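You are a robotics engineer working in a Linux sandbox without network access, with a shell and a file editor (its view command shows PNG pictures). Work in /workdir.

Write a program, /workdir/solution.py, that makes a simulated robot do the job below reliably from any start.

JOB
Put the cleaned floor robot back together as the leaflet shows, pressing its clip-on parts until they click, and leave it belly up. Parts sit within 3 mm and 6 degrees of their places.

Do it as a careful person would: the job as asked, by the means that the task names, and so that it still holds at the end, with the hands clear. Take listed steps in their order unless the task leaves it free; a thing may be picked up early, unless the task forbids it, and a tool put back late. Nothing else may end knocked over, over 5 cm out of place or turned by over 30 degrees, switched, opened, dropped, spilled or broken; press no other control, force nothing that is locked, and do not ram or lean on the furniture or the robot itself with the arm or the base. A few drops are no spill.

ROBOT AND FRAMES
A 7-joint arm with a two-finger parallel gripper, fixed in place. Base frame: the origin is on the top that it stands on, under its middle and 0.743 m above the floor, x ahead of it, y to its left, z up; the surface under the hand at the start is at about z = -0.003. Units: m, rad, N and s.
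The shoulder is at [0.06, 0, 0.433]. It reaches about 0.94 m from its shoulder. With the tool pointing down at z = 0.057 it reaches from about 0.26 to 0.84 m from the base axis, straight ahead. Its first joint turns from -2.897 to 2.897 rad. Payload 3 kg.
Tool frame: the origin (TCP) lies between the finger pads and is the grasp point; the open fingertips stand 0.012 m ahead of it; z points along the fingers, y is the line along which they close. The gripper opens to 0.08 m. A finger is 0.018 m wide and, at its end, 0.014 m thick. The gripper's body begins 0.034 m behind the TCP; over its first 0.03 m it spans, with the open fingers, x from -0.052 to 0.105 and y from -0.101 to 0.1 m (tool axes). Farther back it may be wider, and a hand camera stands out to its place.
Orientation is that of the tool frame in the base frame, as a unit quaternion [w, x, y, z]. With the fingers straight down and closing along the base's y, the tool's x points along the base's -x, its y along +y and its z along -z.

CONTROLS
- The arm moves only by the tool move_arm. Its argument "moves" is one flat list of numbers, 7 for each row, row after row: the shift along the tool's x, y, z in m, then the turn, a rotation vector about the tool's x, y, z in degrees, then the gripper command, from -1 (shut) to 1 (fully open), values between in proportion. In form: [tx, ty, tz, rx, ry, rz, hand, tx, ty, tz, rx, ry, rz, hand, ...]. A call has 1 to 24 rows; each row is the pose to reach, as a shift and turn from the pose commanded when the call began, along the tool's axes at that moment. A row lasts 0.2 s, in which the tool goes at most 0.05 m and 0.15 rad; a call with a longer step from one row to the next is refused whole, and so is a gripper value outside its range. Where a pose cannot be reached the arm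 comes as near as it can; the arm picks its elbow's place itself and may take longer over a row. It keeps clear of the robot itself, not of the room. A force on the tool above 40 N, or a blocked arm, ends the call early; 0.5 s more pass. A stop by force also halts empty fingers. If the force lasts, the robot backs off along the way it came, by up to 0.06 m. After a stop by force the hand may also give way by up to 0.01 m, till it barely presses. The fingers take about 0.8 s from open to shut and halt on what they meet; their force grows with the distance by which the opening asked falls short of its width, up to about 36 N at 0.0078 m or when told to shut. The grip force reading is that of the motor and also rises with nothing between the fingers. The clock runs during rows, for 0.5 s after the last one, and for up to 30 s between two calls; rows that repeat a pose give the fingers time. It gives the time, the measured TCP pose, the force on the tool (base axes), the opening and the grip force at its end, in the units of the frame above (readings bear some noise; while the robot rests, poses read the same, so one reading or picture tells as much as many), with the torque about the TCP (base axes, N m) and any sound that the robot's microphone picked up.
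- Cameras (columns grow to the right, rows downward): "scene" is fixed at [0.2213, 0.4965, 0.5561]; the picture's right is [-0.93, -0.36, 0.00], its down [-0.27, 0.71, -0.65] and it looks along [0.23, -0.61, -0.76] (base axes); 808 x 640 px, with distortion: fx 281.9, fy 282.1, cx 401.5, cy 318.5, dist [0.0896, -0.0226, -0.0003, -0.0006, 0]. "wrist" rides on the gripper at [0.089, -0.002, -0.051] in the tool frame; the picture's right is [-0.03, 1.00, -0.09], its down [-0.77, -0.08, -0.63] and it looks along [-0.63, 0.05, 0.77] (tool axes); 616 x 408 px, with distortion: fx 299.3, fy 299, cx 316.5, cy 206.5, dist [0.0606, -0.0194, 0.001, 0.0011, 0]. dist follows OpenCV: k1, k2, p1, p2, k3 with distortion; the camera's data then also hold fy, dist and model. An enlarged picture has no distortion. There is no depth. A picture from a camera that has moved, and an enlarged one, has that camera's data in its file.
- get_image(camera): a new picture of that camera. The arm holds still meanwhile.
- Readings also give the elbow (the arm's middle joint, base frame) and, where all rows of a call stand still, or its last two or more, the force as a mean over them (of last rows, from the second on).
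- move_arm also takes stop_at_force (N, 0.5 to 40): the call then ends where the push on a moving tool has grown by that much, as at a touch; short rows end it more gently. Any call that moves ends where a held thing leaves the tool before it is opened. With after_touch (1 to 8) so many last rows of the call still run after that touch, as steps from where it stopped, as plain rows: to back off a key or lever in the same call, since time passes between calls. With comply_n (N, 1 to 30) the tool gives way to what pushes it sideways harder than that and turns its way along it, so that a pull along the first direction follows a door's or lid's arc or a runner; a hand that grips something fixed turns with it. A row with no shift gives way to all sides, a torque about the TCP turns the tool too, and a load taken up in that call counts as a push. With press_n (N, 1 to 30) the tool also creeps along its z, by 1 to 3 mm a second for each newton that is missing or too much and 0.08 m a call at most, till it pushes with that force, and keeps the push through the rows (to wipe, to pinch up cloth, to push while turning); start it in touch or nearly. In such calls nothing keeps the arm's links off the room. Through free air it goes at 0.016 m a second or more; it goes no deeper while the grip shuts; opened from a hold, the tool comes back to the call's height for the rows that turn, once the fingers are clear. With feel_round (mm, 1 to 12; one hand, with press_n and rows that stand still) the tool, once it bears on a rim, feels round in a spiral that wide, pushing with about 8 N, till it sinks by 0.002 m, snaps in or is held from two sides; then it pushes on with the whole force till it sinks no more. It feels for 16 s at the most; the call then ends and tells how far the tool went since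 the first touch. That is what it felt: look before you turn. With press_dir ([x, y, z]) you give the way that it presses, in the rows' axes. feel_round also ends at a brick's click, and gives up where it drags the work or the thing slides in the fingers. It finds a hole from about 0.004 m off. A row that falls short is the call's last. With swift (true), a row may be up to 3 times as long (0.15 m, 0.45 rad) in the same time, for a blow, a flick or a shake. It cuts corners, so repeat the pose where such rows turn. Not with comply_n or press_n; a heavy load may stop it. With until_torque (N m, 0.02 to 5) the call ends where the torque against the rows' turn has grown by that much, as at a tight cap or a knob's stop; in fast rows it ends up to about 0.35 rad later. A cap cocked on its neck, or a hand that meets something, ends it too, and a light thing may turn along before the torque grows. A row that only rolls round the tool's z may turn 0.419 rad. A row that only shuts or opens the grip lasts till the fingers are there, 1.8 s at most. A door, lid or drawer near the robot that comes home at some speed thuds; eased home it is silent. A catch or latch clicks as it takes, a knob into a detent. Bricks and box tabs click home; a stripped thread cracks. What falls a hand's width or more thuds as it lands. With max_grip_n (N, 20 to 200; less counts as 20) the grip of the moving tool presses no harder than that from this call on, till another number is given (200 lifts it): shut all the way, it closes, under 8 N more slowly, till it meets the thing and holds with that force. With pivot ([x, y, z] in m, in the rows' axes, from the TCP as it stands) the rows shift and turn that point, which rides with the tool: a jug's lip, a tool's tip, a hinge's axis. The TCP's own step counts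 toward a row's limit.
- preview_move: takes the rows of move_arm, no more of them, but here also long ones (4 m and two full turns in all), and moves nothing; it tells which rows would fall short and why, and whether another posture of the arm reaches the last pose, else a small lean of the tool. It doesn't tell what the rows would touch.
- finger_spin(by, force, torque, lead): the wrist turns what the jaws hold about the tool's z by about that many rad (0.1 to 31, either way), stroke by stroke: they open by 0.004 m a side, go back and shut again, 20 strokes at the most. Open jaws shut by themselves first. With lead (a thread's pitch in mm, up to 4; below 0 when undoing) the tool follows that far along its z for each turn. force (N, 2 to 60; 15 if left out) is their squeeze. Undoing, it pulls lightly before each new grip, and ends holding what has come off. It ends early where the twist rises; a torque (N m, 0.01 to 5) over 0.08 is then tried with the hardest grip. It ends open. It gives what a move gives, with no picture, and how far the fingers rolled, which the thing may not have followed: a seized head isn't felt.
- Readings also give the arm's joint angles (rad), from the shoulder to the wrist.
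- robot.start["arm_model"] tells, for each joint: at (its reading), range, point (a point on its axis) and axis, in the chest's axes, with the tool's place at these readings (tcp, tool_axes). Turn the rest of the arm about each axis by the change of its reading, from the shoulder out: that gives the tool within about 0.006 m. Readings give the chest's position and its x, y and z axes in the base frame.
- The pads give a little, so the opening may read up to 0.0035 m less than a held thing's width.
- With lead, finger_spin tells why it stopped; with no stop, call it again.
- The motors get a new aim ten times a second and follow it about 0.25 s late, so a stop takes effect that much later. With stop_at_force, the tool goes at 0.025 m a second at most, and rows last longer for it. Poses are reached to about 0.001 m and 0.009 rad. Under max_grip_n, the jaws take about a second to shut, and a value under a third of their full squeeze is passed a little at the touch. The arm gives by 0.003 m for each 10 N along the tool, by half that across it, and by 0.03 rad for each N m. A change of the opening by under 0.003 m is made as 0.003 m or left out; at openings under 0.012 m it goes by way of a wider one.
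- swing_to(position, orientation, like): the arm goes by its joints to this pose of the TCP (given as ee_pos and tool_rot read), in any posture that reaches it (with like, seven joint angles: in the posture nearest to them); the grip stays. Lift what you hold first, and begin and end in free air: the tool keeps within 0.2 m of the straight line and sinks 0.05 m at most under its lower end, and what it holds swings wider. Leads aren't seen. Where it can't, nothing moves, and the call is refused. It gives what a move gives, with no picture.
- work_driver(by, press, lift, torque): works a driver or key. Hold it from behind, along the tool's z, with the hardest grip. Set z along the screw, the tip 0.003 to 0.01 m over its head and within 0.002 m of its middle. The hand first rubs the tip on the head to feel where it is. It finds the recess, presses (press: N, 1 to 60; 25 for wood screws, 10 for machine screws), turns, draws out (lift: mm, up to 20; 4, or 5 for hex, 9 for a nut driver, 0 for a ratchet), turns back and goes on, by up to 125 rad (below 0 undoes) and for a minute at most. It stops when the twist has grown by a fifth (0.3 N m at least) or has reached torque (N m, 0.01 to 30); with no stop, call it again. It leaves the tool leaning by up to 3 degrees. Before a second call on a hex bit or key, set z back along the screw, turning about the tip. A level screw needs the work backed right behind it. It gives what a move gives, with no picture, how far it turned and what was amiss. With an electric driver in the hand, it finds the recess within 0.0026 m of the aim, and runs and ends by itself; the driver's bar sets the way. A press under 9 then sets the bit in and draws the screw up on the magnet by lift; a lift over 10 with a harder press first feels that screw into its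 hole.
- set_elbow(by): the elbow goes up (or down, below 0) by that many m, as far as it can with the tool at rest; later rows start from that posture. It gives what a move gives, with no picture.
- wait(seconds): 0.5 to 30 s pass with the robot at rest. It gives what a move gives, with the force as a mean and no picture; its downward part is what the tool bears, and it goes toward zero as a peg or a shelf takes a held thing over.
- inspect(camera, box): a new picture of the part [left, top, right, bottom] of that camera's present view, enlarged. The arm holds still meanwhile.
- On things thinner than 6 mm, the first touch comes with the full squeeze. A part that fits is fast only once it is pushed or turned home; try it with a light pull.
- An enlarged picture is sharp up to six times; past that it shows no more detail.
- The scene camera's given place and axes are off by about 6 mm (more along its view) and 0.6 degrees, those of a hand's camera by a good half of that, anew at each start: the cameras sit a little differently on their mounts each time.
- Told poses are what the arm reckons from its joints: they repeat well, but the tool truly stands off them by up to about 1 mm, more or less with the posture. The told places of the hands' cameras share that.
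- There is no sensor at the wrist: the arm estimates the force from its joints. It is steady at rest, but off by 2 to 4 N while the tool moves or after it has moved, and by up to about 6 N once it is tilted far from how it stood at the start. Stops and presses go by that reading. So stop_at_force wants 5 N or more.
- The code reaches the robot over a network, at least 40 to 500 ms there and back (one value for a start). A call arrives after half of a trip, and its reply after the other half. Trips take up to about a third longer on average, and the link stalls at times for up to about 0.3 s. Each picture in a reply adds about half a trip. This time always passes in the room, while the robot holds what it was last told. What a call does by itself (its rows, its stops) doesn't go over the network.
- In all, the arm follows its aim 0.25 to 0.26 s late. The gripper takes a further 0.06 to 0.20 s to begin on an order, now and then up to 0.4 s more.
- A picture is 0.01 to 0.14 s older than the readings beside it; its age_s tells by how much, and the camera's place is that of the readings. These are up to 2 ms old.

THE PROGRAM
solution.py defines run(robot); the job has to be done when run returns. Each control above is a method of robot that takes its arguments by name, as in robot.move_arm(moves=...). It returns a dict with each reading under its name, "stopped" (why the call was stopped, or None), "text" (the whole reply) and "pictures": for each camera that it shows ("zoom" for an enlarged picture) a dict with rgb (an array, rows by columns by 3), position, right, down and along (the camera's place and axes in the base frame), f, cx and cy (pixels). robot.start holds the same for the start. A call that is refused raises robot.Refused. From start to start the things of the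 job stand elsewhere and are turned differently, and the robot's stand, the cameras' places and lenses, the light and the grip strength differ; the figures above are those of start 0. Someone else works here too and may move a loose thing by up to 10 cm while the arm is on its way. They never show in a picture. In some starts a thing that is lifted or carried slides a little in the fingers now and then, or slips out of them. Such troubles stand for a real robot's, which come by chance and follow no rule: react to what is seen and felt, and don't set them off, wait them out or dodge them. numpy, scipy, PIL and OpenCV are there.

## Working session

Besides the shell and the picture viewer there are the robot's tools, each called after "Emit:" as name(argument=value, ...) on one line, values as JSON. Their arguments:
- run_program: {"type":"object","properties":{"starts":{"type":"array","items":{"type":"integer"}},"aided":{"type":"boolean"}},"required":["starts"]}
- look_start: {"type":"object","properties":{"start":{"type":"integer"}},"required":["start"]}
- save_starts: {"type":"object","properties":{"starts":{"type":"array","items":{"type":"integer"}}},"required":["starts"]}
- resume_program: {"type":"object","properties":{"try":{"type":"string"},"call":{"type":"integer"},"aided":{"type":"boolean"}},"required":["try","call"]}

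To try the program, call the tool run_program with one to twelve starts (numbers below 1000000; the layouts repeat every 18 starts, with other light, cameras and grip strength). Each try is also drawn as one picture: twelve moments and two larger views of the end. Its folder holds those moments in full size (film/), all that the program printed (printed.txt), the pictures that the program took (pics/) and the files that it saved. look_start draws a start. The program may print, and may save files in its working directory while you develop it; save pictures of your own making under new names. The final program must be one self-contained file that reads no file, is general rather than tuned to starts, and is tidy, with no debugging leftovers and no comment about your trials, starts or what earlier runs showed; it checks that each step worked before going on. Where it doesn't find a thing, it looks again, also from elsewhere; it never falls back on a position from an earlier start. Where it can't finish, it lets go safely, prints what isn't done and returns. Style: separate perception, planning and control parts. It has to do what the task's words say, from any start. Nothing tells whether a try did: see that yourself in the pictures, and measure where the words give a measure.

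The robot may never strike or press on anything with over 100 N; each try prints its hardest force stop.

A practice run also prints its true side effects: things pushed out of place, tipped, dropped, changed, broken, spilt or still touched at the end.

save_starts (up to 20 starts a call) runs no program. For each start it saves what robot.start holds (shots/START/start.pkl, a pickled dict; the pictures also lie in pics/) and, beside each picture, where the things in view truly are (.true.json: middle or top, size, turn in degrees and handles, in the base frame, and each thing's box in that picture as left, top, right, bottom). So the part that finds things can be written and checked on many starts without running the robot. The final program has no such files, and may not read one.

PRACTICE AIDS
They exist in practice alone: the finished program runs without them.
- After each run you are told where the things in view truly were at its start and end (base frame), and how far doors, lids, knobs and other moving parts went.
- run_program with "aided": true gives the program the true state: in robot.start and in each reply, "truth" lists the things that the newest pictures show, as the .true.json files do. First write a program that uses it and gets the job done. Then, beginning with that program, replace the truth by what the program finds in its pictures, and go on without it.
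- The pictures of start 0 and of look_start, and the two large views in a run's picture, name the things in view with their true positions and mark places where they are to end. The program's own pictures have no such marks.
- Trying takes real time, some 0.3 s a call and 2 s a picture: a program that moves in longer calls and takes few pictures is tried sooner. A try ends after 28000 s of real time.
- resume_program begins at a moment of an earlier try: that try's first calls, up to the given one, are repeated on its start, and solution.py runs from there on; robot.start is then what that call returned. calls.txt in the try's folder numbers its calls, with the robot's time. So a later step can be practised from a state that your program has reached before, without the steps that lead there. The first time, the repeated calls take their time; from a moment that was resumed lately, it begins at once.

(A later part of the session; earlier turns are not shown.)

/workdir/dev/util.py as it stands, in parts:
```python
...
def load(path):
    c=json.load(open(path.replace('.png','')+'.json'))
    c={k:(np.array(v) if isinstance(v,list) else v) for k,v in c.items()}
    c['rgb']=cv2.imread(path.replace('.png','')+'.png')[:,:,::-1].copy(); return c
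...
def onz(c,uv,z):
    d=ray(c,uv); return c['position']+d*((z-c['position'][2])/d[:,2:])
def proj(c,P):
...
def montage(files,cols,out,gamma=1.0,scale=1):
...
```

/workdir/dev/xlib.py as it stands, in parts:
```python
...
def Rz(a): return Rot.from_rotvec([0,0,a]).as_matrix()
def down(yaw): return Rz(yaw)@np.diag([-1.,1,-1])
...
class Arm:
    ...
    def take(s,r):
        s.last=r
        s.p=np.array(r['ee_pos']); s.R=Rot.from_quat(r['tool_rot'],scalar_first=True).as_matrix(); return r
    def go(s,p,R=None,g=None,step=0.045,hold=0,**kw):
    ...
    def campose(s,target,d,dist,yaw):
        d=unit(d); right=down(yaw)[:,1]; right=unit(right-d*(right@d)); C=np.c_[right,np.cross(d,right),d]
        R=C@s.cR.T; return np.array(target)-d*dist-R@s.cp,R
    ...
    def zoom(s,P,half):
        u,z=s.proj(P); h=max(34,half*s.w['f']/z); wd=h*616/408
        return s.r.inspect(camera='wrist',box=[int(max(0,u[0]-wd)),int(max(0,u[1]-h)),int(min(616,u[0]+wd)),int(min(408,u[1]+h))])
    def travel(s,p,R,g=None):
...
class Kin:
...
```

View /workdir/v.png

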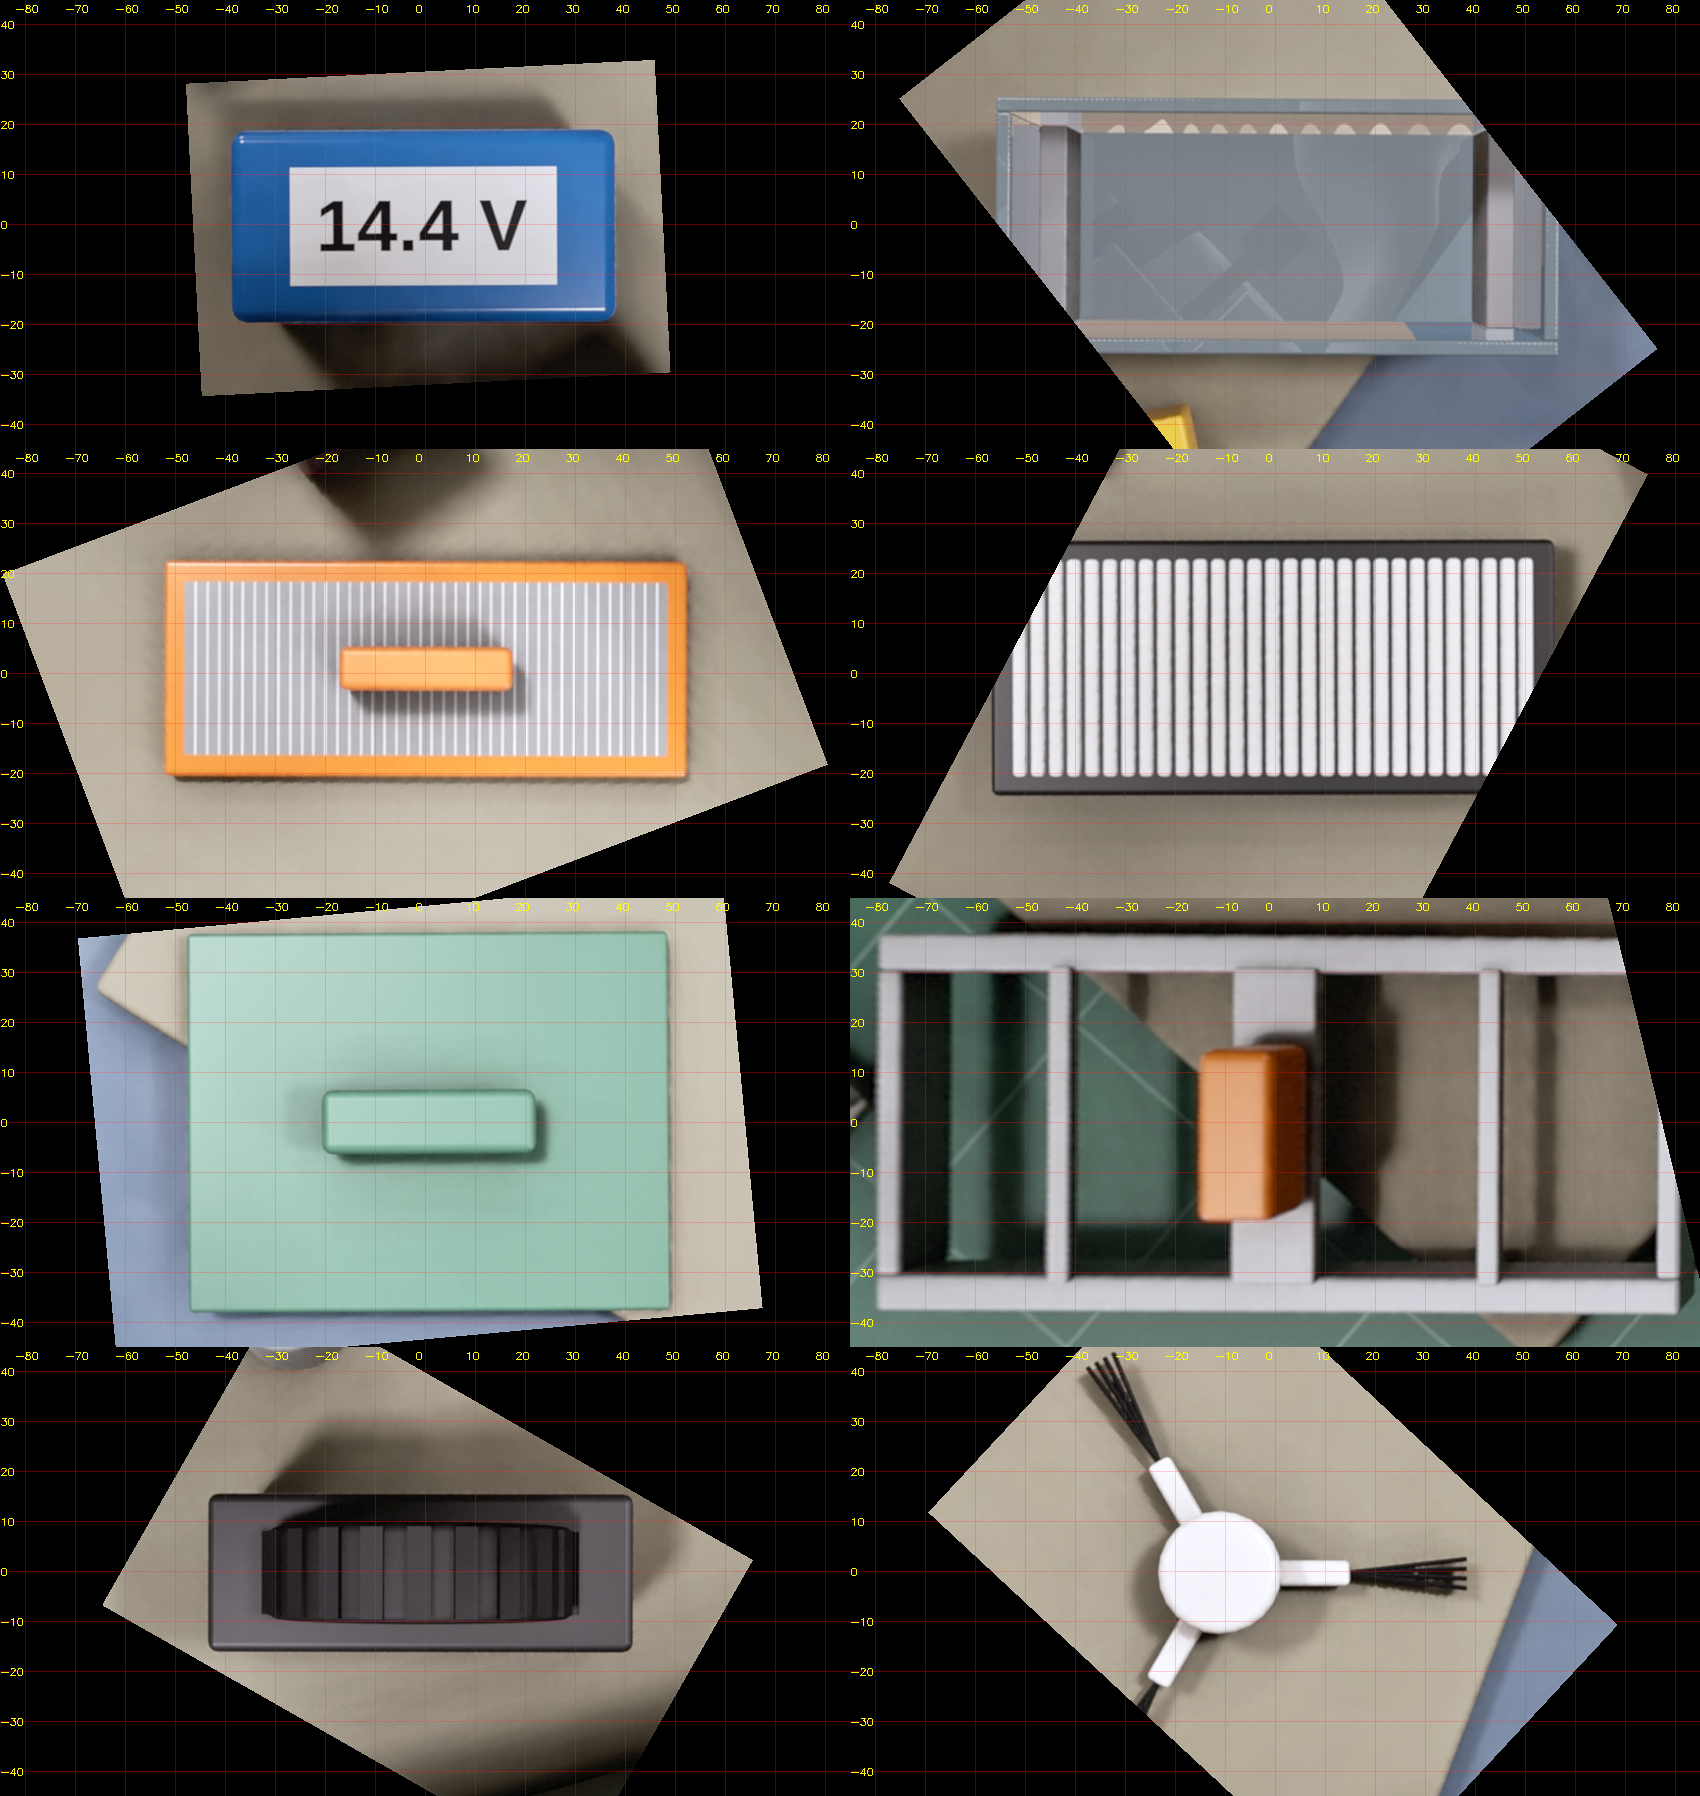

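```bash
mkdir -p /workdir/src; cd /workdir; cat > src/a_geometry.py <<'E'
"""Reassembles the floor robot in the order of its leaflet.

Perception fits edge models of the body and its parts to pictures of the hand camera, which
it calibrates on the body. Planning picks reachable, collision-free views, grasps and paths.
Control moves the arm. The job part strings these together and checks every step.
"""
from dataclasses import dataclass, field
from itertools import product

import cv2
import numpy as np

# ======================================================================================
# Geometry
# ======================================================================================

MM = 1e-3
EX, EY, EZ = np.eye(3)


def unit(v):
    v = np.asarray(v, float)
    return v / np.maximum(np.linalg.norm(v, axis=-1, keepdims=True), 1e-12)


def rotation(vector):
    return cv2.Rodrigues(np.asarray(vector, float))[0]


def rotation_vector(matrix):
    """Axis times angle of a rotation matrix, exact for small angles too."""
    half = 0.5 * (matrix - matrix.T)[[2, 0, 1], [1, 2, 0]]
    if np.trace(matrix) > 2.9999:
        return half
    return cv2.Rodrigues(np.ascontiguousarray(matrix))[0].ravel()


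def frame(position=(0, 0, 0), axes=None, yaw=0.0):
    """4 x 4 pose from a position and either a rotation matrix or a turn about z."""
    pose = np.eye(4)
    pose[:3, :3] = rotation(EZ * yaw) if axes is None else axes
    pose[:3, 3] = position
    return pose


def inverse(pose):
    return frame(-pose[:3, :3].T @ pose[:3, 3], pose[:3, :3].T)


def transform(pose, points):
    return np.asarray(points, float) @ pose[:3, :3].T + pose[:3, 3]


def shifted(pose, shift):
    return frame(pose[:3, 3] + shift, pose[:3, :3])


def yaw_of(pose):
    return np.arctan2(pose[1, 0], pose[0, 0])


def tilt_of(pose):
    return np.arccos(np.clip(pose[2, 2], -1, 1))


def wrap(angle, period=2 * np.pi):
    return (angle + period / 2) % period - period / 2


def distance(a, b):
    return np.linalg.norm(a[:3, 3] - b[:3, 3])


def angle_between(a, b):
    return np.arccos(np.clip((np.sum(a[:3, :3] * b[:3, :3]) - 1) / 2, -1, 1))


def swing(start, end):
    """Rotation vector of the shortest turn from one unit vector to another."""
    axis = np.cross(start, end)
    return unit(axis) * np.arctan2(np.linalg.norm(axis), np.dot(start, end))


@dataclass
class Solid:
    """A box, or a cylinder about its z, given by its pose and half sizes."""
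    pose: np.ndarray
    half: np.ndarray
    cylinder: bool = False

    def placed(self, pose, scale=1.0):
        local = frame(self.pose[:3, 3] * scale, self.pose[:3, :3])
        return Solid(pose @ local, self.half * scale, self.cylinder)

    def corners(self):
        return transform(self.pose, np.array(list(product((-1, 1), repeat=3))) * self.half)

    def gap(self, points):
        """Signed distance of points from the surface."""
        local = np.abs((points - self.pose[:3, 3]) @ self.pose[:3, :3])
        over = local - self.half
        if self.cylinder:
            over = np.c_[np.hypot(local[:, 0], local[:, 1]) - self.half[0], over[:, 2]]
        return np.linalg.norm(np.maximum(over, 0), axis=1) + np.minimum(over.max(1), 0)

    def hides(self, points, eye, grow=0.0):
        """Which points have this solid between them and the eye."""
        start = (points - self.pose[:3, 3]) @ self.pose[:3, :3]
        way = (eye - points) @ self.pose[:3, :3] + 1e-12
        half = self.half + grow
        low, high = (-half - start) / way, (half - start) / way
        enter, leave = np.minimum(low, high).max(1), np.maximum(low, high).min(1)
        if self.cylinder:
            a = (way[:, :2] ** 2).sum(1)
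            b = (way[:, :2] * start[:, :2]).sum(1)
            root = np.sqrt(np.maximum(b * b - a * ((start[:, :2] ** 2).sum(1) - half[0] ** 2), 0))
            enter, leave = np.maximum(enter, (-b - root) / a), np.minimum(leave, (root - b) / a)
        return (enter < leave) & (leave > 0) & (enter < 1)


def block(x, y, z):
    """Axis-aligned solid from three ranges in mm."""
    ranges = np.array([x, y, z], float) * MM
    return Solid(frame(ranges.mean(1)), np.abs(ranges[:, 1] - ranges[:, 0]) / 2)


E
cat > src/b_models.py <<'E'
# ======================================================================================
# Models of the kit, in mm at nominal size; one common scale is measured on the body
# ======================================================================================

class Shape:
    """Sampled edges and solids of a rigid thing. Its origin is the middle of its underside.

    A sample has a point, a tangent, the normals of the faces on either side, the radius to
    which the edge is rounded, a side (for a cylinder's outline), a contrast (1 where the
    inside of a flat outline is the brighter side, -1 the darker, 0 either) and a weight.
    """

    def __init__(self, spacing=2.0):
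        self.spacing = spacing
        self.samples = np.zeros((0, 18))
        self.solids = []

    def _add(self, points, tangent, face_a, face_b, radius=0.0, side=0, contrast=0, weight=1.0,
             owner=-1):
        rows = np.zeros((len(points), 18))
        rows[:, 0:3], rows[:, 3:6], rows[:, 6:9], rows[:, 9:12] = points * MM, tangent, face_a, face_b
        rows[:, 12:] = radius * MM, side, contrast, weight * self.spacing, owner, len(self.samples)
        self.samples = np.vstack([self.samples, rows])

    def line(self, start, end, face_a=EZ, face_b=EZ, **traits):
        start, end = np.array(start, float), np.array(end, float)
        count = int((np.linalg.norm(end - start) - 1) / self.spacing)
        if count > 0:
            along = (np.arange(count) - (count - 1) / 2)[:, None] * self.spacing
            tangent = unit(end - start)
            self._add((start + end) / 2 + along * tangent, tangent, face_a, face_b, **traits)
        return self

    def outline(self, corners, z, **traits):
        """A flat, closed polygon, given anticlockwise."""
        for a, b in zip(corners, corners[1:] + corners[:1]):
            self.line((*a, z), (*b, z), **traits)
        return self

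    def rectangle(self, centre, size, **traits):
        (x, y, z), w, h = centre, size[0] / 2, size[1] / 2
        corners = [(x - w, y - h), (x + w, y - h), (x + w, y + h), (x - w, y + h)]
        return self.outline(corners, z, **traits)

    def _spokes(self, radius, axes, arc=(0, 2 * np.pi)):
        count = max(10, int(radius * (arc[1] - arc[0]) / self.spacing))
        angle = arc[0] + (np.arange(count)[:, None] + 0.5) * (arc[1] - arc[0]) / count
        return np.cos(angle) * axes[:, 0] + np.sin(angle) * axes[:, 1]

    def circle(self, centre, radius, arc=(0, 2 * np.pi), **traits):
        out = self._spokes(radius, np.eye(3), arc)
        self._add(centre + out * radius, np.cross(EZ, out), EZ, EZ, **traits)
        return self

    def box(self, centre, size, radius=0.0, yaw=0.0, weight=1.0):
        axes = rotation(EZ * yaw).T
        core = axes * (np.array(size)[:, None] / 2 - radius)
        for k, a, b in product(range(3), (-1, 1), (-1, 1)):
            i, j = (k + 1) % 3, (k + 2) % 3
            middle = centre + a * core[i] + b * core[j]
            self.line(middle - core[k], middle + core[k], a * axes[i], b * axes[j],
                      radius=radius, weight=weight, owner=len(self.solids))
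        self.solids.append(Solid(frame(np.array(centre) * MM, yaw=yaw), np.array(size) * MM / 2))
        return self

    def cylinder(self, centre, axis, diameter, length, radius=0.0, weight=1.0, flank=1.0):
        axes = rotation(swing(EZ, axis))
        out = self._spokes(diameter / 2, axes)
        reach = axis * (length / 2 - radius)
        for end in (-1, 1):
            self._add(centre + end * reach + out * (diameter / 2 - radius), np.cross(axis, out),
                      out, end * axis, radius=radius, weight=weight, owner=len(self.solids))
            self.line(centre - reach, centre + reach, radius=diameter / 2, side=end,
                      weight=weight * flank, owner=len(self.solids))
        half = np.array([diameter, diameter, length]) * MM / 2
        self.solids.append(Solid(frame(np.array(centre) * MM, axes), half, True))
        return self

    def seen_from(self, eye):
        """Visible samples for an eye in this shape's frame: their indices, points and weights."""
        rows = self.samples
        points, tangent, face_a, face_b = rows[:, 0:3], rows[:, 3:6], rows[:, 6:9], rows[:, 9:12]
        radius, side, _, weight, owner = rows[:, 12:17].T
        sight = eye - points
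        across = np.cross(tangent, sight)
        away = np.maximum(np.linalg.norm(across, axis=1), 1.5 * radius + 1e-9)
        sees_a, sees_b = (sight * face_a).sum(1) > 0, (sight * face_b).sum(1) > 0
        outward = np.where(side != 0, side, np.sign((across * (face_a + face_b)).sum(1)))
        crease = sees_a & sees_b & (side == 0)
        grazing = unit(across) * (outward / np.sqrt(1 - (radius / away) ** 2))[:, None]
        points = points + radius[:, None] * np.where(crease[:, None], unit(face_a + face_b), grazing)
        weight = np.where(crease, weight / (1 + (radius / (0.5 * MM)) ** 2), weight)
        visible = (sees_a | sees_b | (side != 0)) & (weight > 0)
        for k, solid in enumerate(self.solids):
            visible &= (owner == k) | ~solid.hides(points, eye, -0.15 * MM)
        index = np.flatnonzero(visible)
        return index, points[index], weight[index]


DECK = 66.0


def body_shape():
    shape = Shape(spacing=3.0)
    shape.rectangle((0, 83, DECK), (112, 52))
    shape.rectangle((0, 12, DECK), (160, 76))
    shape.rectangle((0, 12, DECK - 4), (154, 62), contrast=-1)
    shape.rectangle((0, -71, DECK), (96, 76))
    half = [(14, -106), (14, -91), (39, -91), (39, -51), (14, -51), (14, -36)]
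    shape.outline(half + [(-x, y) for x, y in half[::-1]], DECK - 3, contrast=-1)
    shape.rectangle((99.5, 99, DECK), (51, 33), contrast=1)
    shape.circle((0, -129, DECK), 14.6)
    for side in (-1, 1):
        shape.rectangle((side * 128, 12, DECK), (32.5, 84.5))
        shape.rectangle((side * 94, 12, DECK), (18, 31))
        shape.rectangle((side * 34.5, -130.5, DECK), (16.5, 21))
        shape.circle((side * 110, -106, DECK + 1), 13)
        for x, y in ((132, 77), (69, 65), (63, -45), (132, -63)):
            shape.circle((side * x, y, DECK), 2.9, weight=0.5)
        shape.circle((side * 110, -106, DECK + 11), 3, weight=0.5)
        shape.circle((side * 60, 130, DECK + 9), 3, weight=0.5)
    return shape


def battery_shape():
    return Shape().box((0, 0, 19), (76, 38, 38), 2.5).rectangle((0, 0, 38), (53, 23.5), contrast=1)


def cover_shape():
    return Shape().box((0, 0, 1.5), (94, 74, 3), 0.7).box((0, 0, 9), (40, 12, 12), 2)


def roller_shape():
    shape = Shape().cylinder((0, 0, 16), EX, 29, 150, 1, flank=0.3)
    for end in (-1, 1):
        shape.cylinder((end * 87.25, 0, 16), EX, 7, 24.5, weight=2)
    return shape


def clip_shape():
    return Shape(1.0).box((0, 0, 9), (30, 17, 18), 1.2)


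def guard_shape():
    shape = Shape().box((0, 0, 17), (14, 32, 12), 2).box((0, 0, 10), (16, 62, 2), 0.3, weight=0.5)
    for side in (-1, 1):
        shape.box((0, side * 33.5, 5.5), (158, 7, 11), 0.6)
        shape.box((side * 77, 0, 5.5), (4, 60, 11), 0.6)
        shape.box((side * 42, 0, 10), (4, 62, 2), 0.3, weight=0.5)
    return shape


def wheel_shape():
    shape = Shape().box((0, 0, 22), (83, 31, 44), 1.5)
    return shape.cylinder((0, 0, 34), EY, 63, 18, 1, weight=0.3, flank=0)


def dust_box_shape():
    shape = Shape().box((0, 0, 23), (110, 50, 46), 0.3)
    return shape.rectangle((0, 0, 46), (104, 44))


def mesh_shape():
    shape = Shape().box((0, 0, 2), (102, 42, 4), 0.8).box((0, 0, 11), (32, 8, 14), 1.5)
    return shape.rectangle((0, 0, 4), (94, 34))


def filter_shape():
    shape = Shape().box((0, 0, 12), (110, 50, 8), 1).box((0, 0, 4), (102, 42, 8), 1, weight=0.3)
    return shape.rectangle((0, 0, 16.5), (102, 42.5), contrast=1, weight=0.5)


def mop_shape():
    return Shape().box((0, 0, 13.5), (190, 32, 5), 2).box((0, 0, 5.5), (190, 32, 11), weight=0.5)


def side_brush_shape():
    shape = Shape(1.0).cylinder((0, 0, 14), EZ, 23.5, 4, 1).cylinder((0, 0, 6), EZ, 24, 12, weight=0.5)
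    for yaw in np.radians([0, 120, 240]):
        turn = rotation(EZ * yaw)
        shape.box(turn @ (18, 0, 11), (16, 5, 3), 0.8, yaw)
        for side in (-1, 1):
            ends = [turn @ (28, -side * 0.7, 11), turn @ (50, -side * 3.4, 9)]
            shape.line(*ends[::side], contrast=-1, weight=0.3)
    return shape


def caster_shape():
    shape = Shape(1.0).cylinder((0, 0, 12.5), EZ, 28, 25, 2)
    return shape.circle((0, 0, 32.4), 4.8, weight=0.5).cylinder((0, 0, 26), EZ, 21, 2, weight=0.2)


E
cat > src/c_fitting.py <<'E'
# ======================================================================================
# Perception: pictures and model fitting
# ======================================================================================

def told_pose(picture):
    """The camera's pose as the robot reports it."""
    u, _, vt = np.linalg.svd(np.c_[picture["right"], picture["down"], picture["along"]])
    return frame(picture["position"], u @ vt)


class View:
    """An undistorted picture. `mount` is the shared correction of the camera's told pose,
    `screens` are solids in the base frame that may hide things."""

    def __init__(self, picture, mount, screens=()):
        self.rgb = np.asarray(picture["rgb"])
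        self.f, self.centre = picture["f"], np.array([picture["cx"], picture["cy"]])
        self.told, self.mount, self.screens = told_pose(picture), mount, list(screens)
        self._blurred = {}

    @property
    def pose(self):
        return self.told @ self.mount

    def project(self, points):
        """Pixels and depths of points in the base frame."""
        local = transform(inverse(self.pose), points)
        depth = np.maximum(local[..., 2], 1e-6)
        return local[..., :2] / depth[..., None] * self.f + self.centre, depth

    def shows(self, points, border=3):
        pixels, _ = self.project(points)
        size = np.array(self.rgb.shape[1::-1])
        inside = ((pixels > border) & (pixels < size - 1 - border)).all(1)
        for solid in self.screens:
            inside[inside] = ~solid.hides(points[inside], self.pose[:3, 3])
        return inside

    def tones(self, blur):
        """Square-root tones, which even out the grain, smoothed by about `blur` pixels."""
        level = int(np.clip(np.round(2 * np.log2(max(blur, 0.5))), -1, 8))
        if level not in self._blurred:
            tones = np.sqrt((self.rgb.astype(np.float32) + 8) / 263)
            self._blurred[level] = cv2.GaussianBlur(tones, (0, 0), 2 ** (level / 2))
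        return self._blurred[level]


def sample(image, pixels):
    flat = pixels.reshape(len(pixels), -1, 2).astype(np.float32)
    values = cv2.remap(image, flat, None, cv2.INTER_LINEAR, borderMode=cv2.BORDER_REPLICATE)
    return values.reshape(pixels.shape[:-1] + image.shape[2:])


class EdgeMatch:
    """Picture edges found across the visible edges of a shape, within `reach` metres of them."""
    STEPS = 10

    def __init__(self, view, shape, pose, scale, reach, screens):
        eye = view.pose[:3, 3]
        index, local, weight = shape.seen_from(transform(inverse(pose), eye) / scale)
        points = transform(pose, local * scale)
        keep = view.shows(points)
        for solid in screens:
            keep &= ~solid.hides(points, eye, MM)
        self.view, self.index, self.points = view, index[keep], points[keep]
        self.in_sight = weight[keep].sum() / max(weight.sum(), 1e-9)
        self.weight = weight[keep]
        if keep.any():
            self._search(shape.samples[self.index], pose, reach)

    def _search(self, rows, pose, reach):
        view = self.view
        pixels, depth = view.project(self.points)
        self.pixel_size = depth / view.f
        along = view.project(self.points + 1e-4 * rows[:, 3:6] @ pose[:3, :3].T)[0] - pixels
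        self.weight = self.weight * np.minimum(np.linalg.norm(along, axis=1) * self.pixel_size / 1e-4, 1)
        along = unit(along)
        normal = np.c_[-along[:, 1], along[:, 0]]
        self.in_camera = np.c_[normal, -(normal * (pixels - view.centre)).sum(1) / view.f]
        self.direction = self.in_camera @ view.pose[:3, :3].T

        step = np.maximum(reach / self.STEPS / self.pixel_size, 0.6)
        ticks = np.arange(-self.STEPS - 2, self.STEPS + 3)
        grid = (ticks[:, None, None] * normal[:, None, None]
                + np.array([-3, -1.5, 0, 1.5, 3])[:, None] * along[:, None, None])
        profile = sample(view.tones(0.8 * np.median(step)),
                         pixels[:, None, None] + grid * step[:, None, None, None]).mean(2)
        change = profile[:, 2:] - profile[:, :-2]
        slope = np.sqrt((change ** 2).mean(2))
        before, middle, after = slope[:, :-2], slope[:, 1:-1], slope[:, 2:]
        peak = (middle >= before) & (middle > after) & (change[:, 1:-1].sum(2) * rows[:, 14:15] <= 0)
        fine = 0.5 * (after - before) / np.maximum(2 * middle - before - after, 1e-9)
        self.offset = (ticks[2:-2] + np.clip(fine, -0.5, 0.5)) * (step * self.pixel_size)[:, None]
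        self.strength = (peak * middle ** 2 / (middle ** 2 + 0.015 ** 2)
                         * np.sqrt(middle / (middle.max(1, keepdims=True) + 1e-9)))

    def pull(self, moved, spread):
        """Per sample that has moved by `moved`: how far off its edge is and how sure that is."""
        spread = np.hypot(spread, 0.5 * self.pixel_size)
        gap = self.offset - np.reshape(moved, (-1, 1))
        vote = self.strength * np.exp(-0.5 * (gap / spread[:, None]) ** 2)
        total = vote.sum(1)
        return (vote * gap).sum(1) / (total + 1e-9), total / (total + 0.15), spread


@dataclass
class Fit:
    """A fitted pose; `support` is the share of the visible edges that the pictures bear out."""
    pose: np.ndarray
    scale: float
    support: float = 0.0
    in_sight: float = 0.0
    matches: list = field(default_factory=list)


FLAT = (0.02, 0.02, 0.005, 0.003, 0.003, 0.3)
FREE = (0.02, 0.02, 0.01, 0.15, 0.15, 0.3)
MOUNT_SLACK = (0.004, 0.004, 0.004, 0.008, 0.008, 0.008)
STATION_SLACK = 0.25 * MM


def fit_shape(shape, views, pose, scale, slack=FREE, reaches=(6, 4, 2.5, 1.5, 0.8), screens=(),
              scale_slack=0.0, calibrate=False, axes=np.eye(3)):
    """Moves a shape's pose till its edges lie on those in the views.

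    `slack` is how far the pose may be off along and about `axes`, `reaches` are the search
    widths in mm. With `calibrate` the camera mount shared by the views is corrected too.
    Each place from which pictures were taken may be off a little, as the arm's poses are.
    """
    places = [tuple(np.round(view.told[:3, 3] / 0.005)) for view in views]
    stations = list(dict.fromkeys(places))
    prior = np.r_[slack, scale_slack, np.array(MOUNT_SLACK) * calibrate,
                  [STATION_SLACK * (len(stations) > 1)] * (3 * len(stations))]
    total = np.zeros(len(prior))
    for reach in reaches:
        matches, jacobians = [], []
        for view, place in zip(views, places):
            match = EdgeMatch(view, shape, pose, scale, reach * MM, screens)
            if len(match.index):
                matches.append(match)
                jacobians.append(edge_jacobian(match, pose, scale, stations.index(place), len(prior)) * prior)
        if not matches:
            return Fit(pose, scale)
        step = np.zeros(len(prior))
        for spread in reach * MM * np.array([0.5, 0.5, 0.4, 0.33, 0.27, 0.22, 0.22]):
            normal, force = np.eye(len(prior)), -(total + step)
            for match, jacobian in zip(matches, jacobians):
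                gap, sure, noise = match.pull(jacobian @ step, spread)
                weighted = jacobian.T * (match.weight * sure / noise ** 2 / 8)
                normal, force = normal + weighted @ jacobian, force + weighted @ gap
            step += np.linalg.solve(normal, force) if axes is None else np.linalg.solve(normal, force)
        total += step
        step = step * prior
        pose = frame(pose[:3, 3] + step[:3], rotation(step[3:6]) @ pose[:3, :3])
        scale += step[6]
        if calibrate:
            views[0].mount[:] = views[0].mount @ frame(step[7:10], rotation(step[10:13]))
    return judge(shape, views, pose, scale, screens, max(reaches[-1], 1.5))


def edge_jacobian(match, pose, scale, station, size):
    """How the samples move across their edges with pose, scale, camera mount and station."""
    lever = match.points - pose[:3, 3]
    in_camera = transform(inverse(match.view.pose), match.points)
    jacobian = np.zeros((len(lever), size))
    jacobian[:, :13] = np.c_[match.direction, np.cross(lever, match.direction),
                             (lever * match.direction).sum(1) / scale,
                             -match.in_camera, -np.cross(in_camera, match.in_camera)]
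    jacobian[:, 13 + 3 * station:16 + 3 * station] = match.direction
    return jacobian


def judge(shape, views, pose, scale, screens=(), reach=1.5):
    """How well the views bear out a shape at a pose."""
    matches = [EdgeMatch(view, shape, pose, scale, reach * MM, screens) for view in views]
    matches = [match for match in matches if len(match.index)]
    if not matches:
        return Fit(pose, scale)
    found = sum((match.pull(0.0, 0.2 * reach * MM)[1] * match.weight).sum() for match in matches)
    support = 1.15 * found / sum(match.weight.sum() for match in matches)
    return Fit(pose, scale, support, max(match.in_sight for match in matches), matches)


E
cat > dev/meas.py <<'E'
import sys,glob;sys.path.insert(0,'dev')
from util import *
for f in sorted(glob.glob('src/[a-z]_*.py')): exec(compile(open(f).read(),f,'exec'))
np.set_printoptions(precision=2,suppress=True,linewidth=200)
def draw(fit,spread=0.3e-3,up=1):
    out=[]
    for m in fit.matches:
        im=cv2.resize(m.view.rgb[:,:,::-1],None,fx=up,fy=up,interpolation=cv2.INTER_CUBIC); px,_=m.view.project(m.points); s=m.pull(0,spread)[1]
        for p,k,w in zip(px,s,m.weight):
            cv2.circle(im,tuple(int(v) for v in np.round(((p+.5)*up-.5)*16)),14,(0,255,0) if k>.5 else (0,0,255),-1,cv2.LINE_AA,4)
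        out.append(im)
    return out
def edge_report(shape,fit,views,reach=1.5,minw=5):
    # per station translation refit, then per edge offsets
    G={}
    st={}
    for v in views: st.setdefault(tuple(np.round(v.told[:3,3]/.01)),[]).append(v)
    for vs in st.values():
        f=fit_shape(shape,vs,fit.pose,fit.scale,(3e-4,3e-4,1e-4,1e-4,1e-4,1e-4),(1,.8))
        print('  station shift',(f.pose[:3,3]-fit.pose[:3,3])*1e3,round(f.support,2))
        for v in vs:
            m=EdgeMatch(v,shape,f.pose,f.scale,reach*MM,())
            if not len(m.index): continue
            rows=shape.samples[m.index]; d=m.direction@f.pose[:3,:3]*f.scale
            for g in np.unique(rows[:,17]):
                k=rows[:,17]==g; G.setdefault(int(g),[]).append((rows[k],d[k],m.offset[k],m.strength[k],m.weight[k]))
    for g in sorted(G):
        rows,d,off,S,w=[np.concatenate(x) for x in zip(*G[g])]
        al=shape.samples[shape.samples[:,17]==g]; c=al[:,:3].mean(0); circ=np.linalg.norm(al[:,3:6].mean(0))<.95
        J=np.c_[d,(d*unit(rows[:,:3]-c)).sum(1)] if circ else d
        x=np.zeros(J.shape[1])
        for sp in np.array([.6,.6,.5,.4,.3,.3,.2,.2,.2])*reach/1.5*MM:
            gap=off-(J@x)[:,None];v=S*np.exp(-.5*(gap/sp)**2);t=v.sum(1);r=(v*gap).sum(1)/(t+1e-9);u=t/(t+.15)*w
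            x+=np.linalg.solve((J.T*u)@J+np.eye(len(x))*.01*u.sum()+1e-9*np.eye(len(x)),(J.T*u)@r-.01*u.sum()*x)
        if w.sum()>minw: print('circ' if circ else 'line',(c*1e3).round(1),'r%.1f'%(np.linalg.norm(al[0,:3]-c)*1e3) if circ else 'xyz'[np.argmax(abs(al[0,3:6]))],x*1e3,'sup %.2f'%(u.sum()/w.sum()))
E
cat > dev/m1.py <<'E'
exec(open('dev/meas.py').read())
f=sorted(glob.glob('runs/005_start7/pics/*zoom.png'))[10:]
M=np.eye(4);V=[View(load(x),M) for i,x in enumerate(f) if i%7]
sh=body_shape()
import time;t=time.time()
fit=fit_shape(sh,V,frame([.403,.101,0],yaw=np.radians(-96)),.9585,FLAT,(6,4,2.5,1.5,1.5,1,.8),scale_slack=.02,calibrate=True)
print(time.time()-t,fit.pose[:3,3]*1e3,np.degrees(rotation_vector(fit.pose[:3,:3])),fit.scale,fit.support,M[:3,3]*1e3,np.degrees(rotation_vector(M[:3,:3])))
np.save('dev/mount7.npy',M)
edge_report(sh,fit,V)
E
python3 dev/m1.py
```

```text
1.8703761100769043 [403.11 100.86   0.66] [  0.02  -0.06 -96.12] 0.9614496550346053 0.8938532395148742 [-0.43  1.69 -1.07] [0.22 0.   0.01]
  station shift [-0.02 -0.13 -0.02] 0.93
  station shift [ 0.15 -0.08  0.07] 0.89
  station shift [-0.07 -0.04 -0.17] 0.9
  station shift [-0.16  0.12  0.03] 0.88
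  station shift [0.11 0.14 0.08] 0.91
line [-0. 57. 66.] x [-0.    0.25  0.05] sup 0.77
line [56. 83. 66.] y [ 0.15 -0.   -0.31] sup 0.86
line [  0. 109.  66.] x [ 0.   -0.22 -0.37] sup 0.86
line [-56.  83.  66.] y [-0.05  0.   -0.2 ] sup 0.85
line [ -0. -26.  66.] x [-0.    0.03 -0.08] sup 0.71
line [80. 12. 66.] y [ 0.67 -0.   -0.43] sup 0.77
line [ 0. 50. 66.] x [-0.   -0.06 -0.08] sup 0.77
line [-80.  12.  66.] y [-0.59  0.   -0.25] sup 0.74
line [ -0. -19.  62.] x [ 0.   -0.28  0.79] sup 0.85
line [77. 12. 62.] y [-0.04  0.    0.48] sup 0.78
line [ 0. 43. 62.] x [0.   0.31 0.7 ] sup 0.86
line [-77.  12.  62.] y [0.06 0.   0.65] sup 0.76
line [   0. -109.   66.] x [-0.   -0.16 -0.05] sup 0.74
line [ 48. -71.  66.] y [ 0.05 -0.   -0.33] sup 0.78
line [ -0. -33.  66.] x [-0.   -0.14 -0.21] sup 0.76
line [-48. -71.  66.] y [-0.2   0.   -0.17] sup 0.82
line [ 14.  -98.5  63. ] y [ 0.03  0.   -0.22] sup 0.85
line [ 26.5 -91.   63. ] x [ 0.    0.2  -0.06] sup 0.86
line [ 39. -71.  63.] y [-0.18  0.   -0.15] sup 0.86
line [ 26.5 -51.   63. ] x [-0.   -0.65 -0.05] sup 0.86
line [ 14.  -43.5  63. ] y [-0.01  0.   -0.21] sup 0.86
line [  0. -36.  63.] x [-0.   -0.34 -0.09] sup 0.86
line [-14.  -43.5  63. ] y [ 0.01  0.   -0.23] sup 0.84
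line [-26.5 -51.   63. ] x [-0.   -0.56  0.02] sup 0.87
line [-39. -71.  63.] y [ 0.19  0.   -0.04] sup 0.86
line [-26.5 -91.   63. ] x [0.   0.28 0.01] sup 0.86
line [-14.  -98.5  63. ] y [ 0.04 -0.   -0.23] sup 0.87
line [  -0. -106.   63.] x [-0.   -0.07 -0.13] sup 0.86
line [99.5 82.5 66. ] x [0.   0.36 0.09] sup 0.86
line [125.  99.  66.] y [ 0.04  0.   -0.02] sup 0.85
line [ 99.5 115.5  66. ] x [-0.    0.15  0.02] sup 0.86
line [74. 99. 66.] y [ 0.   -0.   -0.05] sup 0.86
circ [  -0. -129.   66.] r14.6 [ 0.   -0.1  -0.15 -0.06] sup 0.81
line [-128.   -30.2   66. ] x [-0.   -0.1   0.12] sup 0.86
line [-111.7   12.    66. ] y [-0.06 -0.   -0.13] sup 0.82
line [-128.    54.3   66. ] x [ 0.    0.29 -0.14] sup 0.86
line [-144.2   12.    66. ] y [ 0.21  0.   -0.3 ] sup 0.85
line [-94.   -3.5  66. ] x [-0.   -0.06 -0.09] sup 0.77
line [-85.  12.  66.] y [-0.32  0.   -0.34] sup 0.68
line [-94.   27.5  66. ] x [-0.    0.23 -0.18] sup 0.84
line [-103.   12.   66.] y [-0.36  0.   -0.21] sup 0.80
line [ -34.5 -141.    66. ] x [-0.   0.7  0.6] sup 0.81
line [ -26.2 -130.5   66. ] y [0.05 0.   0.36] sup 0.86
line [ -34.5 -120.    66. ] x [0.   0.28 0.49] sup 0.86
line [ -42.8 -130.5   66. ] y [ 0.   -0.    0.22] sup 0.86
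circ [-110. -106.   67.] r13.0 [0.45 0.36 0.32 0.19] sup 0.81
circ [-132.   77.   66.] r2.9 [0.25 0.18 0.12 0.02] sup 0.79
circ [-69.  65.  66.] r2.9 [ 0.14 -0.1   0.2   0.06] sup 0.83
circ [-63. -45.  66.] r2.9 [0.23 0.26 0.38 0.01] sup 0.83
circ [-132.  -63.   66.] r2.9 [0.05 0.02 0.38 0.05] sup 0.77
circ [-110. -106.   77.] r3.0 [ 0.4   0.44  0.32 -0.06] sup 0.83
circ [-60. 130.  75.] r3.0 [-0.75  0.76 -1.04 -0.13] sup 0.83
line [128.  -30.2  66. ] x [ 0.   -0.22  0.  ] sup 0.68
line [144.2  12.   66. ] y [-0.21  0.   -0.52] sup 0.85
line [128.   54.3  66. ] x [ 0.    0.16 -0.1 ] sup 0.86
line [111.7  12.   66. ] y [ 0.07  0.   -0.15] sup 0.84
line [94.  -3.5 66. ] x [-0.   -0.12 -0.2 ] sup 0.70
line [103.  12.  66.] y [ 0.39  0.   -0.43] sup 0.80
line [94.  27.5 66. ] x [-0.    0.13 -0.43] sup 0.86
line [85. 12. 66.] y [ 0.39  0.   -0.41] sup 0.62
line [  34.5 -141.    66. ] x [0.   0.63 0.4 ] sup 0.82
line [  42.8 -130.5   66. ] y [ 0.06 -0.    0.27] sup 0.85
line [  34.5 -120.    66. ] x [0.   0.17 0.32] sup 0.84
line [  26.2 -130.5   66. ] y [0.07 0.   0.36] sup 0.83
circ [ 110. -106.   67.] r13.0 [-0.37  0.27  0.    0.18] sup 0.82
circ [132.  77.  66.] r2.9 [-0.11 -0.01  0.05  0.01] sup 0.78
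circ [69. 65. 66.] r2.9 [ 0.03 -0.18  0.16  0.06] sup 0.79
circ [ 63. -45.  66.] r2.9 [-0.03  0.2   0.19  0.05] sup 0.82
circ [132. -63.  66.] r2.9 [-0.04 -0.11  0.1   0.  ] sup 0.80
circ [ 110. -106.   77.] r3.0 [-0.39  0.27  0.2  -0.07] sup 0.75
circ [ 60. 130.  75.] r3.0 [ 0.9   0.7  -1.12 -0.14] sup 0.80
```

```bash
cd /workdir; cat > dev/m2.py <<'E'
exec(open('dev/meas.py').read())
o=pickle.load(open('runs/008_start7/parts.pkl','rb'))
T=json.load(open('shots/7/pics/000_scene.true.json'))['things']
M=np.load('dev/mount7.npy')
SH={1:battery_shape,2:roller_shape,3:dust_box_shape,4:mesh_shape,5:filter_shape,6:cover_shape,7:guard_shape,8:clip_shape,9:wheel_shape,10:side_brush_shape,14:caster_shape,15:mop_shape}
ims=[]
sel=[int(x) for x in sys.argv[2:]] or list(SH)
for k in sel:
    sh=SH[k]();t=T[k];V=[View(x[2],M) for x in o if x[0]==k]
    yaw=np.radians(t['yaw'])+(np.pi/2 if k in(8,9) else 0)
    P=frame([*t['centre'][:2],.0005],yaw=yaw)
    if k==10:P=P@frame([-.01,0,0])
    f0=fit_shape(sh,V,P,.96,FLAT,(3,2,1.5,1,.8),scale_slack=.02)
    fit=fit_shape(sh,V,P,.9595,FLAT,(3,2,1.5,1,.8))
    print('==',t['name'],(fit.pose[:3,3]-P[:3,3])*1e3,'yaw %.2f scale %.4f sup %.2f'%(np.degrees(wrap(yaw_of(fit.pose)-yaw)),f0.scale,fit.support))
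    if sys.argv[1]=='1': edge_report(sh,fit,V,minw=25)
    ims+=draw(fit)[:3]
montage(ims,3,'v.png',.7)
E
python3 dev/m2.py 0
```

```text
== battery pack [ 0.55 -0.78  1.48] yaw 0.25 scale 0.9692 sup 0.92
== brush roller [-0.43  0.72 -0.74] yaw -0.39 scale 0.9497 sup 0.67
== dust box [-0.71 -0.33  0.95] yaw -0.76 scale 0.9788 sup 0.75
== mesh screen [-0.4  -0.39  2.27] yaw -0.20 scale 0.9802 sup 0.81
== pleated filter [-0.4   0.13  1.8 ] yaw 0.17 scale 0.9707 sup 0.73
== battery cover [ 0.56 -0.32  2.48] yaw 0.37 scale 0.9780 sup 0.82
== brush guard [-1.02  0.44  1.76] yaw -0.40 scale 0.9767 sup 0.58
== axle clip [-0.56  0.55  0.58] yaw -0.31 scale 0.9806 sup 0.85
== wheel module [0.28 0.04 0.67] yaw 0.02 scale 0.9721 sup 0.81
== side brush [ 1.37  0.44 -3.48] yaw -0.26 scale 1.0037 sup 0.60
== ball caster [-0.21 -0.04 -0.27] yaw 20.55 scale 0.9679 sup 0.80
== mop plate [-0.03 -2.71 -0.34] yaw 0.15 scale 0.9813 sup 0.75
```

```bash
cd /workdir; cat runs/005_start7/pics/000_wrist.json; echo; cat runs/008_start7/pics/000_wrist.json; echo; cat > dev/m3.py <<'E'
exec(open('dev/meas.py').read())
a=load('runs/005_start7/pics/000_wrist')['rgb'].mean(2);b=load('runs/008_start7/pics/000_wrist')['rgb'].mean(2)
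print(cv2.phaseCorrelate(a[:200],b[:200]),cv2.phaseCorrelate(a[320:],b[320:]),abs(a-b).mean())
o=pickle.load(open('runs/008_start7/parts.pkl','rb'))
T=json.load(open('shots/7/pics/000_scene.true.json'))['things']
SH={3:dust_box_shape,4:mesh_shape,5:filter_shape,6:cover_shape,9:wheel_shape}
for k in SH:
    M=np.load('dev/mount7.npy')
    sh=SH[k]();t=T[k];V=[View(x[2],M) for x in o if x[0]==k]
    yaw=np.radians(t['yaw'])+(np.pi/2 if k in(8,9) else 0)
    P=frame([*t['centre'][:2],.0005],yaw=yaw)
    for v in V:
        f=fit_shape(sh,[v],P,.96,FLAT,(3,2,1.5,1,.8));print('   ',(f.pose[:3,3]-P[:3,3])*1e3,v.pose[:3,:3].T@(f.pose[:3,3]-P[:3,3])*1e3,round(f.support,2),v.f)
    f=fit_shape(sh,V,P,.96,FLAT,(3,2,1.5,1,.8),scale_slack=.02,calibrate=True)
    print(t['name'],(f.pose[:3,3]-P[:3,3])*1e3,f.scale,f.support,M[:3,3]*1e3,np.degrees(rotation_vector(M[:3,:3])))
E
python3 dev/m3.py
```

```text
{"position": [0.3638, 0.063, 0.4022], "right": [0.0539, 0.9981, 0.0283], "down": [0.8544, -0.0608, 0.516], "along": [0.5168, -0.0036, -0.8561], "f": 283.1, "cx": 306.2, "cy": 209.8, "fy": 283.0, "dist": [0.0475, -0.0345, 0.0002, 0.0018, 0], "model": "radial", "age_s": 0.043}
{"position": [0.3638, 0.063, 0.4022], "right": [0.0539, 0.9981, 0.0283], "down": [0.8544, -0.0608, 0.516], "along": [0.5168, -0.0036, -0.8561], "f": 283.1, "cx": 306.2, "cy": 209.8, "fy": 283.0, "dist": [0.0475, -0.0345, 0.0002, 0.0018, 0], "model": "radial", "age_s": 0.043}
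((0.5, 0.0), 1.0000000000000002) ((0.5, 0.0), 1.0000000000000002) 0.0
    [0.36 0.7  4.57] [ 0.02  0.78 -4.57] 0.99 957.1
    [-2.08  1.41  4.12] [ 0.42  0.31 -4.8 ] 0.97 1086.8
    [-1.2  -1.98  3.51] [ 0.08  0.44 -4.18] 0.97 1080.5
    [ 2.56 -1.62  4.34] [-0.05  0.04 -5.29] 0.95 1080.5
    [2.14 2.57 3.4 ] [ 0.14  0.1  -4.76] 0.97 1087.4
dust box [ 0.21  0.18 -0.9 ] 0.969958096615567 0.9605677573107679 [-1.32  1.82  1.83] [ 0.38  0.17 -0.32]
    [ 0.03 -0.    6.19] [ 0.    0.02 -6.19] 0.99 1024.2
    [-0.3   1.02  3.23] [-0.54  1.11 -3.17] 0.95 1158.8
    [-1.38 -2.13  4.64] [ 0.47  0.65 -5.23] 0.98 1164.5
    [ 3.23 -1.55  5.29] [-0.04  1.28 -6.26] 0.92 1158.8
mesh screen [-0.31  0.19  0.63] 0.9621822571596721 0.9551702901475527 [-0.74  1.63  3.86] [ 0.29  0.07 -0.15]
    [0.32 0.35 4.06] [ 0.49  0.01 -4.06] 1.0 952.2
    [1.04 1.61 4.23] [-0.15  0.89 -4.56] 0.76 1080.5
    [-3.13 -2.39  5.86] [ 0.56  0.19 -7.04] 0.8 1077.9
    [ 3.83 -4.43  6.36] [ 0.05  0.48 -8.63] 0.79 1080.5
pleated filter [0.06 0.45 0.  ] 0.9857214742316032 0.7982056047952286 [ 0.31  2.98 -2.59] [ 0.6  -0.16 -0.82]
    [ 0.58 -0.57  4.23] [ 0.31  0.75 -4.23] 1.0 1107.4
    [1.02 0.08 2.72] [ 0.41  0.81 -2.75] 0.96 1264.9
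    [ 1.25 -3.68  4.22] [-0.15  0.28 -5.73] 0.94 1267.2
battery cover [ 0.3  -0.12 -0.74] 0.9746382119947262 0.9764297504694291 [-0.24  3.53  0.52] [ 0.83 -0.07  0.05]
    [-0.13  0.41  2.69] [ 0.42  0.14 -2.69] 0.99 1249.4
    [-1.01  1.23  2.6 ] [ 0.07  0.22 -3.04] 0.96 1409.6
    [-1.79 -1.24  2.83] [ 0.15  0.13 -3.56] 0.89 1418.9
    [ 0.82 -1.3   2.72] [ 0.04  0.32 -3.11] 0.98 1420.4
    [2.31 1.02 2.8 ] [ 0.24  0.26 -3.75] 0.9 1421.4
wheel module [-0.02  0.   -0.09] 0.9643134109695938 0.9356575498778079 [-1.54  1.32  1.16] [ 0.18  0.23 -0.13]
```

```bash
cd /workdir; cat dev/xlib.py > solution.py; cat >> solution.py <<'E'
def run(robot):
    a=Arm(robot); T=robot.start['truth']; out=[]; hand=[]; K=Kin(robot.start['arm_model'],np.array(robot.start['chest position']))
    B=np.array(T[0]['centre']);B[2]=0.064
    for yaw,tilt,dist,off in ((0,0,.48,(0,0)),(0,0,.3,(0,.12)),(0,0,.3,(0,-.12)),(0,0,.2,(0,0)),(-1.5,.5,.19,(0,0)),(0,.4,.19,(0.03,0)),(1.5,.5,.19,(0,0)),(3,.55,.19,(-.03,0))):
        d=Rz(yaw)@[np.sin(tilt),0,-np.cos(tilt)]
        a.travel(*a.campose(B+[*off,0],d,dist,yaw)); robot.wait(seconds=.5)
        if dist>.25:
            for i in (-.07,.07): out.append(a.zoom(B+[i,0,0],.1)['pictures']['zoom'])
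        else:
            for box in ([0,0,308,204],[308,0,616,204],[0,150,308,354],[308,150,616,354]): out.append(robot.inspect(camera='wrist',box=box)['pictures']['zoom'])
    S=robot.start['pictures']['scene']
    def szoom(P,half):
        q=P-S['position'];z=q@S['along'];u=S['cx']+S['f']*(q@S['right'])/z;v=S['cy']+S['f']*(q@S['down'])/z;h=half*S['f']/z
        return robot.inspect(camera='scene',box=[int(max(0,u-1.26*h)),int(max(0,v-h)),int(min(808,u+1.26*h)),int(min(640,v+h))])['pictures']['zoom']
    p=np.array([.45,.2,.24]);a.travel(p,down(0))
    d=unit(p+[0,0,.02]-S['position']);z=unit(np.array([0,0,-1])+d*d[2])
    for x in (d,np.cross(z,d),-d):
        R=np.c_[x,np.cross(z,x),z]
        try: a.take(robot.swing_to(position=list(p),orientation=list(Rot.from_matrix(R).as_quat(scalar_first=True))))
        except robot.Refused as e: print(e); continue
        a.go(a.p,a.R,g=-.25,hold=5)
        hand.append((a.p,a.R,a.last['width'],szoom(p-z*.06,.14),szoom(p-z*.01,.045)))
    pickle.dump((out,hand),open('cal.pkl','wb'))
E
```

```text
(no output)
```

Emit:
run_program(starts=[7], aided=true)

```text
start 7: the program ran to its end; ended at 64 s after 56 calls; force stops 0; side effects: none; picture: runs/009_start7/film.png
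truly, at the start (base frame, m): floor robot body middle [0.403, 0.101, 0.037], turned -96.0 degrees; battery pack middle [0.22, -0.104, 0.018], turned -126.0 degrees; brush roller middle [0.538, 0.516, 0.015], turned -81.0 degrees; dust box middle [0.335, 0.496, 0.022], turned -157.0 degrees; mesh screen middle [0.422, -0.119, 0.009], turned 51.0 degrees; pleated filter middle [0.363, -0.259, 0.008], turned -12.0 degrees; battery cover middle [0.189, -0.284, 0.007], turned 19.0 degrees; brush guard middle [0.639, 0.437, 0.011], turned 118.0 degrees; axle clip middle [0.337, 0.557, 0.009], turned 35.0 degrees; wheel module middle [0.44, 0.296, 0.032], turned -112.0 degrees; side brush middle [0.315, 0.362, 0.008], turned -172.0 degrees; axle clip middle [0.466, 0.594, 0.001], turned 1.0 degrees; wheel module middle [0.341, -0.097, 0.032], turned 87.0 degrees; side brush middle [0.314, -0.184, 0.008], turned -49.0 degrees; ball caster middle [0.436, 0.361, 0.016], turned 44.0 degrees; mop plate middle [0.468, -0.267, 0.008], turned -83.0 degrees
truly, at the end (base frame, m): floor robot body middle [0.403, 0.101, 0.037], turned -96.0 degrees; battery pack middle [0.22, -0.104, 0.018], turned -126.0 degrees; brush roller middle [0.538, 0.516, 0.015], turned -81.0 degrees; dust box middle [0.335, 0.496, 0.022], turned -157.0 degrees; mesh screen middle [0.422, -0.119, 0.009], turned 51.0 degrees; battery cover middle [0.189, -0.284, 0.007], turned 19.0 degrees; brush guard middle [0.639, 0.437, 0.011], turned 118.0 degrees; axle clip middle [0.337, 0.557, 0.009], turned 35.0 degrees; wheel module middle [0.44, 0.296, 0.032], turned -112.0 degrees; side brush middle [0.315, 0.362, 0.008], turned -172.0 degrees; axle clip middle [0.466, 0.594, 0.001], turned 1.0 degrees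; wheel module middle [0.341, -0.097, 0.032], turned 87.0 degrees; side brush middle [0.314, -0.184, 0.008], turned -49.0 degrees; ball caster middle [0.436, 0.361, 0.016], turned 44.0 degrees; service mat middle [0.392, 0.109, -0.001], turned -103.0 degrees; leaflet middle [0.72, 0.119, 0.125], turned -103.0 degrees
```

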